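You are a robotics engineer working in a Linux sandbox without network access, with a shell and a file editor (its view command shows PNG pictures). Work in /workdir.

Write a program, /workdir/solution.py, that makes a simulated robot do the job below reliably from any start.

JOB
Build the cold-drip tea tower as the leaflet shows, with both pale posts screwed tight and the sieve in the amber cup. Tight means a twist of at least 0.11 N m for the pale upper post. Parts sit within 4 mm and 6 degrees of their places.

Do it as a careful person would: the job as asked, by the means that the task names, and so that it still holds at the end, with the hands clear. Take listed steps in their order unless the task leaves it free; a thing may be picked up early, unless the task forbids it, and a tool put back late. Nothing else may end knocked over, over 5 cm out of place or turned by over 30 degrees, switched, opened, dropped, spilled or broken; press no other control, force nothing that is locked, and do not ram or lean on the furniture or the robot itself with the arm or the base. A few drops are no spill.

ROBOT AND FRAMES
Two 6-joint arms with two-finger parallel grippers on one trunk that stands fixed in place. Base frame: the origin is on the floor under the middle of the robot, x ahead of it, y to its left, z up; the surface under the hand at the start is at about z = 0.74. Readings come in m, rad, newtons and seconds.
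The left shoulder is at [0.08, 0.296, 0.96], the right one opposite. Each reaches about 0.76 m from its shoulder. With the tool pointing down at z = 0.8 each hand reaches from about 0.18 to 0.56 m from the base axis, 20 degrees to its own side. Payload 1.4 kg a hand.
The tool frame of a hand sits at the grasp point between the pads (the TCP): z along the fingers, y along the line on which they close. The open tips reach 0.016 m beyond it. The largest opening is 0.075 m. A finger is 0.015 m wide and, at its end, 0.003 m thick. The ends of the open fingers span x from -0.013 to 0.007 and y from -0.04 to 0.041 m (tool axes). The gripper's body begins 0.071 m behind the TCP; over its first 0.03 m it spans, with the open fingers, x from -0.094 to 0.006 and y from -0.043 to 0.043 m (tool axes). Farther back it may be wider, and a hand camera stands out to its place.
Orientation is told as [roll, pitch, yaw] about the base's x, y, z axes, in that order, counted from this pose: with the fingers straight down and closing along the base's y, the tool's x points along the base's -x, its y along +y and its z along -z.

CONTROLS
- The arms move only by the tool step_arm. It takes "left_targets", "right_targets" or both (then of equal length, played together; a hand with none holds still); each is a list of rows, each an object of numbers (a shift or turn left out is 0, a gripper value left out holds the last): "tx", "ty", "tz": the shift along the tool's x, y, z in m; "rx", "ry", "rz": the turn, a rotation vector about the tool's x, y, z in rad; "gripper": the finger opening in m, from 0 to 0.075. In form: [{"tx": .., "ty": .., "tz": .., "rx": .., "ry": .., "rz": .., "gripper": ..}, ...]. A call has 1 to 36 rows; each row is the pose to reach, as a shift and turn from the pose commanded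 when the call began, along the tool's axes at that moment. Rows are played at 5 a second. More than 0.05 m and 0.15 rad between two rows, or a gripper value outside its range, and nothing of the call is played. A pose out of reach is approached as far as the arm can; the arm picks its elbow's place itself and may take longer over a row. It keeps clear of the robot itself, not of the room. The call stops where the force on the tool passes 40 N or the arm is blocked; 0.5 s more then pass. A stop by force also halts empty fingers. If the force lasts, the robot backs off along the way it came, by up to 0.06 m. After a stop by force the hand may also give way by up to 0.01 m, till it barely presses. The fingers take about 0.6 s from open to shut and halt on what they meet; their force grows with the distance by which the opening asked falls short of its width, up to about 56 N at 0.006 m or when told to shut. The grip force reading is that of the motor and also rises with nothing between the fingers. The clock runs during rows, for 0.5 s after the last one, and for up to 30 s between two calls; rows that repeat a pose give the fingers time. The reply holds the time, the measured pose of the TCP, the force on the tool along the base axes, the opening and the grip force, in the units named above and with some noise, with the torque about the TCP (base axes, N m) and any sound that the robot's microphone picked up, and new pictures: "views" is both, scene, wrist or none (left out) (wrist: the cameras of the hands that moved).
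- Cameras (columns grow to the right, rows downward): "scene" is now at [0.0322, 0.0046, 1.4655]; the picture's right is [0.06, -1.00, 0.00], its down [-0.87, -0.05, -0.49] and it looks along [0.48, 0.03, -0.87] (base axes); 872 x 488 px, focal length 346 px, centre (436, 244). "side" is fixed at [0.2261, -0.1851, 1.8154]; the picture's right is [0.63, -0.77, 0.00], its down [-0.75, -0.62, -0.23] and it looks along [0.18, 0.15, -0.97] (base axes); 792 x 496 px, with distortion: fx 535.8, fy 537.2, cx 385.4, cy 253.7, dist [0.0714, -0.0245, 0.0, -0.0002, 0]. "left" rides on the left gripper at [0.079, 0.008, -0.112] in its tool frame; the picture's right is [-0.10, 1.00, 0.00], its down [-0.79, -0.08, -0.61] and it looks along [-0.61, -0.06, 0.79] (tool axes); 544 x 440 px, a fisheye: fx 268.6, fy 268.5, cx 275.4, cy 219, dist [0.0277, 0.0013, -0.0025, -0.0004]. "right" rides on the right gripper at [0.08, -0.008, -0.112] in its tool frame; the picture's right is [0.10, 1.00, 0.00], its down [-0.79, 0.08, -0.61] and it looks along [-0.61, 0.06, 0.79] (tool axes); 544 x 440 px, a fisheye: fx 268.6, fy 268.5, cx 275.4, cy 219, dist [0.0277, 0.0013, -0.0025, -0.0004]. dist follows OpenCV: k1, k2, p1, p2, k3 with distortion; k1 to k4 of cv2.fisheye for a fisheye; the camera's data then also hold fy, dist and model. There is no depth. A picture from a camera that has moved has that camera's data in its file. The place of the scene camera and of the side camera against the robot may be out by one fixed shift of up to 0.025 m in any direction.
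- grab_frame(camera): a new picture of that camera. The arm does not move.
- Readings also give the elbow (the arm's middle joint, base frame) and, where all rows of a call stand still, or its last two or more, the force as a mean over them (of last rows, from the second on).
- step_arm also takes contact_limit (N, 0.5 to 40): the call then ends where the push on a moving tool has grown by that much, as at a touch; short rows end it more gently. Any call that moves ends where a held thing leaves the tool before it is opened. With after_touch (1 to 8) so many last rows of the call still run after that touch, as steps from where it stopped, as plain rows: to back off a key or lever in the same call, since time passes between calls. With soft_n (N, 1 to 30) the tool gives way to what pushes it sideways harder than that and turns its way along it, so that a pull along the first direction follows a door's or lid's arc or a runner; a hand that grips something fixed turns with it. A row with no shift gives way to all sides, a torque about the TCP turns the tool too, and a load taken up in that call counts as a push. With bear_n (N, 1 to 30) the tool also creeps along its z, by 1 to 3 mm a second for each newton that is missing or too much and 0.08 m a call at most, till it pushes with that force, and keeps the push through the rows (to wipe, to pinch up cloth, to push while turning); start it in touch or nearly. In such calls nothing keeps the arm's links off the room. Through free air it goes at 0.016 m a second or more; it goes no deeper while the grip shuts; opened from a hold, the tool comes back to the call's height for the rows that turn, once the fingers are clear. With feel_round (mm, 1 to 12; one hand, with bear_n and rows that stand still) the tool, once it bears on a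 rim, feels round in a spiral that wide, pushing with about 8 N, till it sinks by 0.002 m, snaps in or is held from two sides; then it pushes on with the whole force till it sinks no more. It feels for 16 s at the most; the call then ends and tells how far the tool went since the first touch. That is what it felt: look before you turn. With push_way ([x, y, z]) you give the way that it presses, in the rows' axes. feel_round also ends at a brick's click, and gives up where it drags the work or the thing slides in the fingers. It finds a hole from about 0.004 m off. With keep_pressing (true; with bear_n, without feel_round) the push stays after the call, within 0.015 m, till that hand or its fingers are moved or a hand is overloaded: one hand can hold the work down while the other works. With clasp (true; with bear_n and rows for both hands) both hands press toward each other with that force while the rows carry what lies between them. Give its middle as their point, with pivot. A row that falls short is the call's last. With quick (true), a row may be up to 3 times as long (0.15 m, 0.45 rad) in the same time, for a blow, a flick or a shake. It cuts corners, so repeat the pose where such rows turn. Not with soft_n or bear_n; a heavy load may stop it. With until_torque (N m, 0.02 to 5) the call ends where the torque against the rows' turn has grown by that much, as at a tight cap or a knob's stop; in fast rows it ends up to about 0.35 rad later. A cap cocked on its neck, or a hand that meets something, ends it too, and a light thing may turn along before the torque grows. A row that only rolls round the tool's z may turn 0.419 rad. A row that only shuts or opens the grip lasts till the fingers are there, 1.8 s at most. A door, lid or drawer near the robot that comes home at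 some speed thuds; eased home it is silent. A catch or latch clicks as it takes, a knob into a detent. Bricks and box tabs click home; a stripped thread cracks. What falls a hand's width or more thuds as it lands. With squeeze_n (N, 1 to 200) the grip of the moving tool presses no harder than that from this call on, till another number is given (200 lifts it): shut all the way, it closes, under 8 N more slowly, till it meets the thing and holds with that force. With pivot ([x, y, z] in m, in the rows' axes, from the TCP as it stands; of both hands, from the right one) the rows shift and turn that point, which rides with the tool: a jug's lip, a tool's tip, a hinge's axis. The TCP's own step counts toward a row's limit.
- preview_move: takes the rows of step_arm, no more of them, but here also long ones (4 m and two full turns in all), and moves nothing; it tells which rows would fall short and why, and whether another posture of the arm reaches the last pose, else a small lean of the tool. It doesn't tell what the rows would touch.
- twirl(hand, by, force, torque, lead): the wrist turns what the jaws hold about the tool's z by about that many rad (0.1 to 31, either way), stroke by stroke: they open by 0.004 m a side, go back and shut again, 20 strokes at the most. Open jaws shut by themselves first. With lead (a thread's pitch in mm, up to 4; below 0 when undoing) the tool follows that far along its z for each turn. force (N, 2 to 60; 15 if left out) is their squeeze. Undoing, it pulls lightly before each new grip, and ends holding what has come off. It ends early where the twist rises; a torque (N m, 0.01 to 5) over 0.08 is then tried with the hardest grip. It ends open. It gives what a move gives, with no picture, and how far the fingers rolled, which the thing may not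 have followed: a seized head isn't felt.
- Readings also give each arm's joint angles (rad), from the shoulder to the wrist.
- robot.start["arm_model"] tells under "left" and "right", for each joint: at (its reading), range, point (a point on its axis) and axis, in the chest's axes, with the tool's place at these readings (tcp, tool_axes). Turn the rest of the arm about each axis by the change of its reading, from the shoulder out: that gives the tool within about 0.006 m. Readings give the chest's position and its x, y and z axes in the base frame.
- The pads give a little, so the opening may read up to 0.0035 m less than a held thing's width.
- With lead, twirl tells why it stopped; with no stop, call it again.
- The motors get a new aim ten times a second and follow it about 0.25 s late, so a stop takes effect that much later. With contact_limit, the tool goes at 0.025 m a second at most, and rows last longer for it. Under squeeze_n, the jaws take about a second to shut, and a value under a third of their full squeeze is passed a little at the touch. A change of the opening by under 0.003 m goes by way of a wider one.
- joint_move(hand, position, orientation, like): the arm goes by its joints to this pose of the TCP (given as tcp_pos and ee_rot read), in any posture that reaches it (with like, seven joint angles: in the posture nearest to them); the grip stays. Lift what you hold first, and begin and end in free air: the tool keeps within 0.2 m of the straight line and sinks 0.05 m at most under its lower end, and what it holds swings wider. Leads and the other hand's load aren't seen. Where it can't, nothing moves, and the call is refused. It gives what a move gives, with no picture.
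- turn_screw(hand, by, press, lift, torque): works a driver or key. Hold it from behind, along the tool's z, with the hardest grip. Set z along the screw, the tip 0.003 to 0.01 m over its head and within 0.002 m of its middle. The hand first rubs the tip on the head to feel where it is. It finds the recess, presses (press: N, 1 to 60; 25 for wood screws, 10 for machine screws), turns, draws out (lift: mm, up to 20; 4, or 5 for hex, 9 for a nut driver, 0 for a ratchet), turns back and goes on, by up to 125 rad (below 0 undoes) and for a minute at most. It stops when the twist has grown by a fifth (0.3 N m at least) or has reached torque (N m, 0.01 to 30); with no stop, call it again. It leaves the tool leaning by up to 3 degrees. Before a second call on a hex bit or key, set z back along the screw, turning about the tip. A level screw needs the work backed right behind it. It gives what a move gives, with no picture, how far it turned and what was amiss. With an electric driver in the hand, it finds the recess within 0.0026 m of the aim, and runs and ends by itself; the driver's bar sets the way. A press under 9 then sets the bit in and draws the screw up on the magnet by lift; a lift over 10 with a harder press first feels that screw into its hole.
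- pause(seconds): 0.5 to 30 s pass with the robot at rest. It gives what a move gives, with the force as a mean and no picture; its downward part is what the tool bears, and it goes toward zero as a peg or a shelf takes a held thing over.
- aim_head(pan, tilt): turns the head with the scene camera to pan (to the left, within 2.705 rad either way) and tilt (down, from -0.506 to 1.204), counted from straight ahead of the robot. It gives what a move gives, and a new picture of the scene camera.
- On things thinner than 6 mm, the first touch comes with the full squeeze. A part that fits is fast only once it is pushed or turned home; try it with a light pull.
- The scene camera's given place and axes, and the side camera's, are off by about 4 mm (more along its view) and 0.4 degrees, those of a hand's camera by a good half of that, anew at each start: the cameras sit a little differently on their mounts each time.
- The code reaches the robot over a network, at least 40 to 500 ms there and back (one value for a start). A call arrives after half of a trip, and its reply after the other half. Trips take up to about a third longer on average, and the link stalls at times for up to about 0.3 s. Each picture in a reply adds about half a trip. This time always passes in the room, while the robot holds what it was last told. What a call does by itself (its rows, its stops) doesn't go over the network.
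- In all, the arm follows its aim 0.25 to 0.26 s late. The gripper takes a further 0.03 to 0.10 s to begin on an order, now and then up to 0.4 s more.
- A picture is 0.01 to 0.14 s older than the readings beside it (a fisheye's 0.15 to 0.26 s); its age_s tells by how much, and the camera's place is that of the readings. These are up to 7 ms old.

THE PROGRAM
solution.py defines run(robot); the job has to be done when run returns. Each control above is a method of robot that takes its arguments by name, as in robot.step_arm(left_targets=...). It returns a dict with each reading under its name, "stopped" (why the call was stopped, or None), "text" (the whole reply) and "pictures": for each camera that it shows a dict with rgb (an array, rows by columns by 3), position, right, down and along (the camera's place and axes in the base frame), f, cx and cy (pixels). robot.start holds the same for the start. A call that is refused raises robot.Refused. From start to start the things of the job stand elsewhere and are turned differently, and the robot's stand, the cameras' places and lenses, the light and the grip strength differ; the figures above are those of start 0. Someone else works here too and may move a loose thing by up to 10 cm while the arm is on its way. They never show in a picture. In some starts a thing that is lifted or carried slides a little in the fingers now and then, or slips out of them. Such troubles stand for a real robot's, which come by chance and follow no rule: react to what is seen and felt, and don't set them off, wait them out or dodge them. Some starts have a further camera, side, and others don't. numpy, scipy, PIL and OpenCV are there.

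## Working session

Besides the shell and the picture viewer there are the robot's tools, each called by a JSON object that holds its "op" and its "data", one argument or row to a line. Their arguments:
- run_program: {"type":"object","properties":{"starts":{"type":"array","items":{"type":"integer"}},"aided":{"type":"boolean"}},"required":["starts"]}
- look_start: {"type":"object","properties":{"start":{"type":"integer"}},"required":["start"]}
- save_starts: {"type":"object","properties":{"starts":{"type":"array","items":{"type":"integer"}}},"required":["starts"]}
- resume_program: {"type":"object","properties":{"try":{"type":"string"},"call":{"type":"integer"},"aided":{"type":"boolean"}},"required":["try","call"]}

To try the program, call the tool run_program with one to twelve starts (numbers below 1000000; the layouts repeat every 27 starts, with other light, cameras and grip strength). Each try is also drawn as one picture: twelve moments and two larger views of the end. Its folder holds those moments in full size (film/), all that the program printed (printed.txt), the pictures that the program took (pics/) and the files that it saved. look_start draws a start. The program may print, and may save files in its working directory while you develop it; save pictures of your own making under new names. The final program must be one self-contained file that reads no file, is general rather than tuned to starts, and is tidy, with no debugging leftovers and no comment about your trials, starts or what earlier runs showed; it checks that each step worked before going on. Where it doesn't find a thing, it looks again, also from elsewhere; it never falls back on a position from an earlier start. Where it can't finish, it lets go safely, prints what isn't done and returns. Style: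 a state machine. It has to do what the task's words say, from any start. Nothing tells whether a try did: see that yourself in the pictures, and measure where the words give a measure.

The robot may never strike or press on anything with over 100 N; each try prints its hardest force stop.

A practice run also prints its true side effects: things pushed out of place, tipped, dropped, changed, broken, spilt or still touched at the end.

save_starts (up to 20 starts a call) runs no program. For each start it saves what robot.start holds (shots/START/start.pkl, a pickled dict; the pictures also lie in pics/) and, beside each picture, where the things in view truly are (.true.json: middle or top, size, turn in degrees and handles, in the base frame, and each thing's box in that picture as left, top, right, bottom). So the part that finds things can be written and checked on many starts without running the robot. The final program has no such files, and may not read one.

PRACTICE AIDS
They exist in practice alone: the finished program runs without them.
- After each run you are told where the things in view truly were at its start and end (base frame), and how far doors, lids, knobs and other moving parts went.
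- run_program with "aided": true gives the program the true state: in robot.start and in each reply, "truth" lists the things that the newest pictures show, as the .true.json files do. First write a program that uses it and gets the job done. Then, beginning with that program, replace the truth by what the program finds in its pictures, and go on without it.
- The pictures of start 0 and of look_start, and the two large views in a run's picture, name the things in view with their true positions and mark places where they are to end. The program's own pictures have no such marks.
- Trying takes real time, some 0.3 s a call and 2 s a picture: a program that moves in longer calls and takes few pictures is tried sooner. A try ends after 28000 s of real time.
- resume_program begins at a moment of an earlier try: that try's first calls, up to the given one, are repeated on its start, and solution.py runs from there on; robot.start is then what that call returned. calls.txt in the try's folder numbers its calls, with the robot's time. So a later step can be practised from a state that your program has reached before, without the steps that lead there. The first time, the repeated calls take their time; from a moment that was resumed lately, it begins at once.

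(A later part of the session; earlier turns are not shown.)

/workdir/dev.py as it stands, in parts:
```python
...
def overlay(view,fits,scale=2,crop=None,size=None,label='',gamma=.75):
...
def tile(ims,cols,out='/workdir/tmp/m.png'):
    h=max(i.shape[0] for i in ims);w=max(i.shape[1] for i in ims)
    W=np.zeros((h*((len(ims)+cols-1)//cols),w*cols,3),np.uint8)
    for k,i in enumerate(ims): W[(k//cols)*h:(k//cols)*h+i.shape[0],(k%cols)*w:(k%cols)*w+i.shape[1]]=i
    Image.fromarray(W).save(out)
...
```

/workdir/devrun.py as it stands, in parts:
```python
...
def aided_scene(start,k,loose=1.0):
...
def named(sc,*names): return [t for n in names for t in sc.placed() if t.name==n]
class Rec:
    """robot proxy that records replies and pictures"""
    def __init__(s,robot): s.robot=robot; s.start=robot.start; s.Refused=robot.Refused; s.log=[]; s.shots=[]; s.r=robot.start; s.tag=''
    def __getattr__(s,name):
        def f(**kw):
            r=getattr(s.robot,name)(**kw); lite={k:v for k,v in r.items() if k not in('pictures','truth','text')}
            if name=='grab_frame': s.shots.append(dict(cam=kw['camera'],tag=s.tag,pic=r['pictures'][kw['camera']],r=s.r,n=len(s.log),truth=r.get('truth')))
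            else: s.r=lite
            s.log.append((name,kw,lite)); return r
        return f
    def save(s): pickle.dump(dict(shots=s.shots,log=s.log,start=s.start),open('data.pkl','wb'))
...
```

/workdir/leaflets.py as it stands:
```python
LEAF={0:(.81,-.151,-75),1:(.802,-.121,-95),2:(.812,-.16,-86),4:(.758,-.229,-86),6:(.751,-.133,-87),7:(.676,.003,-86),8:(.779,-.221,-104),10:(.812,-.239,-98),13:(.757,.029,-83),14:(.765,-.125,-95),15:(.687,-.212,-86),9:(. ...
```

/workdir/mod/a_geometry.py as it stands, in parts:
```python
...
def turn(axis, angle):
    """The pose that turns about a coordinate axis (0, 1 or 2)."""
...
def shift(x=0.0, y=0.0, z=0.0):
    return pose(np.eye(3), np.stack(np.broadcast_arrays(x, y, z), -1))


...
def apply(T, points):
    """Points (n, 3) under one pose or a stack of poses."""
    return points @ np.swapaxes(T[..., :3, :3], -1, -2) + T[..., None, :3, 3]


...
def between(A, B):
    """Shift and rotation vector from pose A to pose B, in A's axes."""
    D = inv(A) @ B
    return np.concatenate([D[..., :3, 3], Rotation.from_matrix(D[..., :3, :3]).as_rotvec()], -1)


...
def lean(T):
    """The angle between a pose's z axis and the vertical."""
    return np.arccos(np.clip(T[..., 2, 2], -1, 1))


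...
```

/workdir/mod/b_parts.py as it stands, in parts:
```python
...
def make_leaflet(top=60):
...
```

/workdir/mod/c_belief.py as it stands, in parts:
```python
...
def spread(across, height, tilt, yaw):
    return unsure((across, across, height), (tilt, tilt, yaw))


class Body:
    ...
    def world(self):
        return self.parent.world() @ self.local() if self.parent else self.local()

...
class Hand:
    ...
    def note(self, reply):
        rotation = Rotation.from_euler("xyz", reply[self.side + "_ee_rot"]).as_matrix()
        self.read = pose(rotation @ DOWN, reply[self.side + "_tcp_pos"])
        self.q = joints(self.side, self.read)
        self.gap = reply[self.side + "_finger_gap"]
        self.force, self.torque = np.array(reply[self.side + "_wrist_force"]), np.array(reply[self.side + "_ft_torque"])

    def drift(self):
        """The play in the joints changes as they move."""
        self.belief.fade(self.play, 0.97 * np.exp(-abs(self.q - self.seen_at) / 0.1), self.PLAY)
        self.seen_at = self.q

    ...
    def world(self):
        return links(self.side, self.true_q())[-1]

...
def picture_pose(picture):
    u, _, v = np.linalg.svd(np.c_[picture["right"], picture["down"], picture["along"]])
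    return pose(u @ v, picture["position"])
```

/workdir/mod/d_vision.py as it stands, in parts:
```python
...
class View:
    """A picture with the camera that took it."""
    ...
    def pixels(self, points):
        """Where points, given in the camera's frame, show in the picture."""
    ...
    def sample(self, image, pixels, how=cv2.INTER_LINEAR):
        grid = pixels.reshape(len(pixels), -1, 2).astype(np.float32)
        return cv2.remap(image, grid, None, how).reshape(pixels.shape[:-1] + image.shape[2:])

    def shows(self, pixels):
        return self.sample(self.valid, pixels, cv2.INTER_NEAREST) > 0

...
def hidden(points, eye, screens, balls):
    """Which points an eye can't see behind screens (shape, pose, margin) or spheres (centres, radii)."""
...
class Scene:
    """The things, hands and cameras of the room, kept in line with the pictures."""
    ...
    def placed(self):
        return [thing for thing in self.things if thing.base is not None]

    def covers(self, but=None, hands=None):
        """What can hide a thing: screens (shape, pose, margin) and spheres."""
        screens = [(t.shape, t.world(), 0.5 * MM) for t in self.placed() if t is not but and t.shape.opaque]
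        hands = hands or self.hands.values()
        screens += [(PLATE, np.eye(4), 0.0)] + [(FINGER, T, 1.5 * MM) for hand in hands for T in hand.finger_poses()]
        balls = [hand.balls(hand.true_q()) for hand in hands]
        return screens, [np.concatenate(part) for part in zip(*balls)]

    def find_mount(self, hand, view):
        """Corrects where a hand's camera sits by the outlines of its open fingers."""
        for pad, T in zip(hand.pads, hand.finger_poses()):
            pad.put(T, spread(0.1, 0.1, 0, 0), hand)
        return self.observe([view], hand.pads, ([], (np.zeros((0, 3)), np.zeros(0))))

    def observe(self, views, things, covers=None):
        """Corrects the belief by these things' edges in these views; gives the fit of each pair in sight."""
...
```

View /workdir/tmp/m.png

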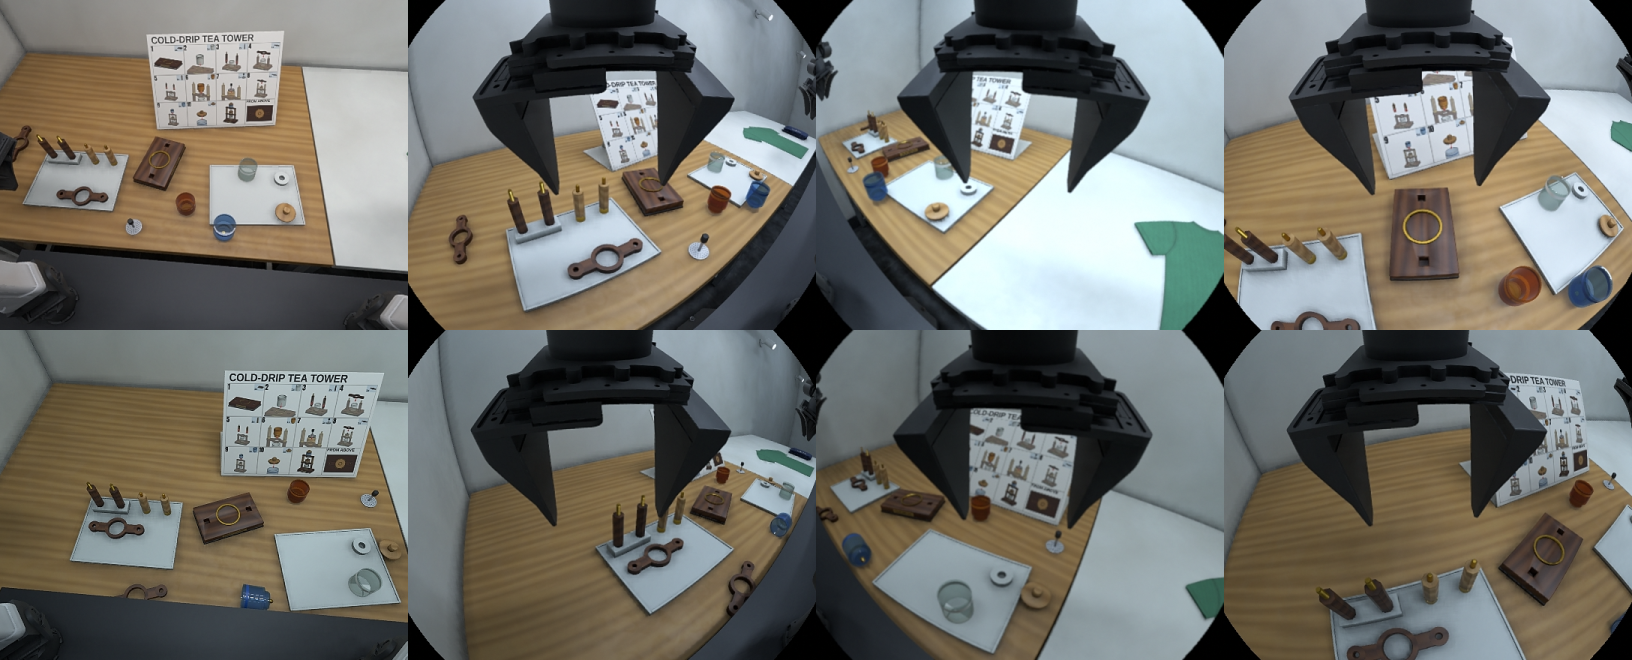

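```bash
cd /workdir; cat > sv.py <<'E'
# offline survey data
from devrun import *
from leaflets import LEAF
STARTS=[0,1,2,4,6,7,8,10,13,14,15,20]
def load(k,aided=True):
    D=pickle.load(open(f'runs/020_start{k}/data.pkl','rb'))
    sc=aided_scene(D['start'],k) if aided else Scene(D['start'])
    for h,hand in sc.hands.items(): sc.find_mount(hand,View(D['start']['pictures'][h],hand.camera))
    sc.head.put(picture_pose(D['shots'][0]['pic']),spread(14,14,.5,.5))
    if aided and k in LEAF: named(sc,'leaflet')[0].put(shift(*LEAF[k][:2],.74)@turn(2,LEAF[k][2]*DEG),spread(1,.1,.1,.5))
    return D,sc
def views(D,sc,tag):
    S=[s for s in D['shots'] if s['tag']==tag]
    for h in sc.hands.values(): h.note(S[0]['r']); h.drift()
    return [View(s['pic'],sc.head if s['cam']=='scene' else sc.hands[s['cam']].camera) for s in S]
E
cat > an11.py <<'E'
from sv import *
ax=lambda *z:[(0,0,k) for k in z]
M={'plinth':[(x,y,25) for x in(-75,-45,45,75) for y in(-35,35)]+[(0,0,25)],'yoke':[(x,0,8) for x in(-48,-36,36,48)]+[(0,26,9),(0,-26,9)],'dark post':ax(35,55,75),'pale post':ax(25,45,65),
'beaker':ax(15,28,40),'amber cup':ax(15,28,42),'blue flask':ax(28,42,55),'lid':[(18,0,11),(-18,0,11),(0,18,11),(0,-18,11),(0,0,22)],'sieve':ax(42),'board':[(x,y,8) for x in(-100,0,100) for y in(-70,20)],'leaflet':[(x,-96+156*t,265*t) for x in(-200,-105,0,105,200) for t in(.03,.3,.58,.85)]}
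out=collections.defaultdict(list)
for k in STARTS:
    D,sc=load(k)
    for tag in (0,1):
        V=views(D,sc,tag); sc.observe(V,named(sc,'plinth','board','yoke'))
        for v in V:
            C=v.camera.world(); g=np.stack(np.meshgrid(np.arange(.2,.75,.01),np.arange(-.4,.6,.01),[.74]),-1).reshape(-1,3); px=v.pixels(apply(inv(C),g)); px=px[v.shows(px)]
            c=np.log(v.sample(v.image,px)+6); wood=(c[:,0]-c[:,2]>.3)&(c[:,0]-c[:,1]>.05)&(c[:,0]>np.log(60)); tab=np.median(c[wood],0); out['table',v.fisheye is None].append([tab.mean(),tab[0]-tab[1],tab[2]-tab[1]])
            cw=c[wood]-tab; out['tablevar',v.fisheye is None]+=list(np.c_[cw.mean(1),cw[:,0]-cw[:,1],cw[:,2]-cw[:,1]][::20])
            for t in sc.placed():
                for nm,P in [(t.name,M.get(t.name))]+([('disc',[(12,0,3),(-12,0,3),(0,12,3),(0,-12,3)])] if t.name=='sieve' else []):
                    if P is None or (t.name=='leaflet' and k not in LEAF): continue
                    P=apply(t.world(),np.array(P)*MM); px=v.pixels(apply(inv(C),P)); ok=v.shows(px)&~hidden(P,C[:3,3],*sc.covers(t))
                    if not ok.any(): continue
                    c=np.log(v.sample(v.image,px[ok])+6)-tab
                    if t.name in('beaker','amber cup','blue flask'): nm+=' B' if t.world()[2,3]>.745 and lean(t.world())<.1 else ' T'
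                    out[nm,v.fisheye is None]+=list(np.c_[c.mean(1),c[:,0]-c[:,1],c[:,2]-c[:,1]])
for key in sorted(out):
    a=np.array(out[key]); p=np.percentile(a,[10,50,90],0); print('%-14s %s n%4d'%(key[0],'scene' if key[1] else 'wrist',len(a)),' | '.join('%5.2f %5.2f %5.2f'%tuple(p[:,i]) for i in range(3)))
E
OMP_NUM_THREADS=1 python3 an11.py
```

```text
amber cup B    wrist n  34 -1.04 -0.74 -0.39 |  0.13  0.39  0.60 | -0.51 -0.24 -0.13
amber cup B    scene n   9 -0.78 -0.76 -0.68 |  0.31  0.38  0.40 | -0.77 -0.47 -0.20
amber cup T    wrist n  89 -1.13 -0.96 -0.67 |  0.31  0.47  0.56 | -0.50 -0.30 -0.12
amber cup T    scene n  27 -0.98 -0.69 -0.19 |  0.03  0.31  0.48 | -0.54 -0.28  0.08
beaker B       wrist n  30 -0.00  0.19  0.40 | -0.34 -0.29 -0.22 |  0.27  0.35  0.39
beaker B       scene n   9  0.10  0.30  0.35 | -0.31 -0.30 -0.29 |  0.36  0.37  0.39
beaker T       wrist n 101 -0.16 -0.03  0.12 | -0.22 -0.18 -0.12 |  0.15  0.23  0.30
beaker T       scene n  27 -0.04  0.07  0.12 | -0.19 -0.14 -0.12 |  0.19  0.23  0.25
blue flask B   wrist n  21 -0.57 -0.43 -0.15 | -0.69 -0.59 -0.42 |  0.58  0.78  0.90
blue flask B   scene n   6 -0.58 -0.38 -0.07 | -0.63 -0.57 -0.42 |  0.49  0.66  0.80
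blue flask T   wrist n 102 -0.73 -0.42 -0.09 | -0.61 -0.54 -0.41 |  0.52  0.69  0.82
blue flask T   scene n  30 -0.49 -0.30 -0.21 | -0.57 -0.51 -0.41 |  0.51  0.69  0.75
board          wrist n 465  0.28  0.53  0.63 | -0.27 -0.26 -0.24 |  0.37  0.39  0.41
board          scene n 135  0.29  0.53  0.62 | -0.27 -0.27 -0.26 |  0.38  0.39  0.40
dark post      wrist n 231 -1.16 -1.03 -0.91 |  0.03  0.08  0.13 |  0.11  0.18  0.24
dark post      scene n  72 -1.14 -0.96 -0.83 |  0.04  0.07  0.11 |  0.14  0.19  0.22
disc           wrist n 158  0.14  0.35  0.46 | -0.27 -0.26 -0.22 |  0.40  0.43  0.44
disc           scene n  48  0.20  0.35  0.41 | -0.27 -0.26 -0.25 |  0.41  0.43  0.44
leaflet        wrist n 422 -0.05  0.40  0.55 | -0.27 -0.23 -0.20 |  0.35  0.38  0.42
leaflet        scene n 220  0.11  0.40  0.51 | -0.27 -0.23 -0.21 |  0.36  0.38  0.41
lid            wrist n 205 -0.12  0.11  0.24 | -0.04 -0.01  0.04 | -0.03  0.03  0.10
lid            scene n  60 -0.00  0.14  0.22 | -0.04 -0.01  0.04 | -0.04  0.04  0.12
pale post      wrist n 260 -0.55 -0.36 -0.19 | -0.02  0.01  0.06 | -0.07 -0.00  0.05
pale post      scene n  72 -0.45 -0.29  0.14 | -0.03  0.01  0.03 | -0.03  0.00  0.05
plinth         wrist n 343 -0.46 -0.36 -0.22 | -0.01  0.05  0.10 |  0.16  0.23  0.29
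plinth         scene n 108 -0.47 -0.35 -0.16 | -0.04  0.05  0.09 |  0.16  0.23  0.31
sieve          wrist n  39 -1.08 -0.91 -0.45 | -0.28 -0.22 -0.12 |  0.29  0.38  0.43
sieve          scene n  12 -0.80 -0.66 -0.35 | -0.27 -0.23 -0.20 |  0.36  0.40  0.42
table          wrist n  48  4.55  4.71  4.91 |  0.16  0.20  0.25 | -0.41 -0.36 -0.32
table          scene n  12  4.56  4.65  4.77 |  0.16  0.22  0.25 | -0.40 -0.38 -0.30
tablevar       wrist n6437 -0.43 -0.00  0.13 | -0.02  0.00  0.03 | -0.04 -0.00  0.10
tablevar       scene n2053 -0.27 -0.00  0.13 | -0.03  0.00  0.02 | -0.05 -0.01  0.09
yoke           wrist n 453 -0.68 -0.47 -0.30 | -0.05  0.04  0.09 |  0.16  0.23  0.31
yoke           scene n 139 -0.67 -0.48 -0.34 | -0.02  0.06  0.09 |  0.16  0.21  0.29
```

```bash
cd /workdir; cat > an12.py <<'E'
from sv import *
import b_parts
for top in (-20,-10,0,5,10,20,40):
    L=b_parts.make_leaflet(top); Q=[]
    for k in (0,2,7,13,15):
        D,sc=load(k); V=views(D,sc,0); sc.observe(V,named(sc,'plinth','board','yoke')); t=named(sc,'leaflet')[0]; t.shape=L; t.put(t.world(),spread(4,1,.2,.7)); a=t.world()
        f=sc.observe(V,[t]); Q.append([f[t,V[0]].quality,*between(a,t.world())[:3]*1e3])
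    print(top,np.round(np.mean(Q,0),2))
E
OMP_NUM_THREADS=1 python3 an12.py
```

```text
-20 [ 0.48 -1.25  0.93  0.12]
-10 [ 0.58 -0.35  2.52 -0.58]
0 [ 0.64 -0.42  2.06 -0.48]
5 [ 0.62  0.05  2.93 -0.76]
10 [ 0.65 -0.63  2.44 -1.15]
20 [ 0.59 -0.47  1.67 -0.15]
40 [0.8  0.08 6.19 0.65]
```

```bash
cd /workdir; sed -i 's/(-20,-10,0,5,10,20,40)/(30,40,45,50,55,60,70)/' an12.py; cat >> an12.py <<'E'
ims=[]
for k in (13,15):
    D,sc=load(k); V=views(D,sc,0); sc.observe(V,named(sc,'plinth','board','yoke')); t=named(sc,'leaflet')[0]; t.shape=b_parts.make_leaflet(55); t.put(t.world(),spread(.1,.1,.02,.07))
    f=sc.observe(V,[t]); ims+=[overlay(v,[f[t,v]],2,size=(260,200)) for v in V if (t,v) in f]
tile(ims[:6],3)
E
OMP_NUM_THREADS=1 python3 an12.py
```

```text
30 [ 0.66 -0.52  1.56  0.5 ]
40 [0.8  0.07 6.26 0.68]
45 [ 0.87 -0.22  3.29  0.13]
50 [ 0.95 -0.07  1.7   0.1 ]
55 [0.94 0.14 0.2  0.27]
60 [ 0.77  0.29 -1.9   0.08]
70 [ 0.65 -0.65 -9.38 -0.15]
```

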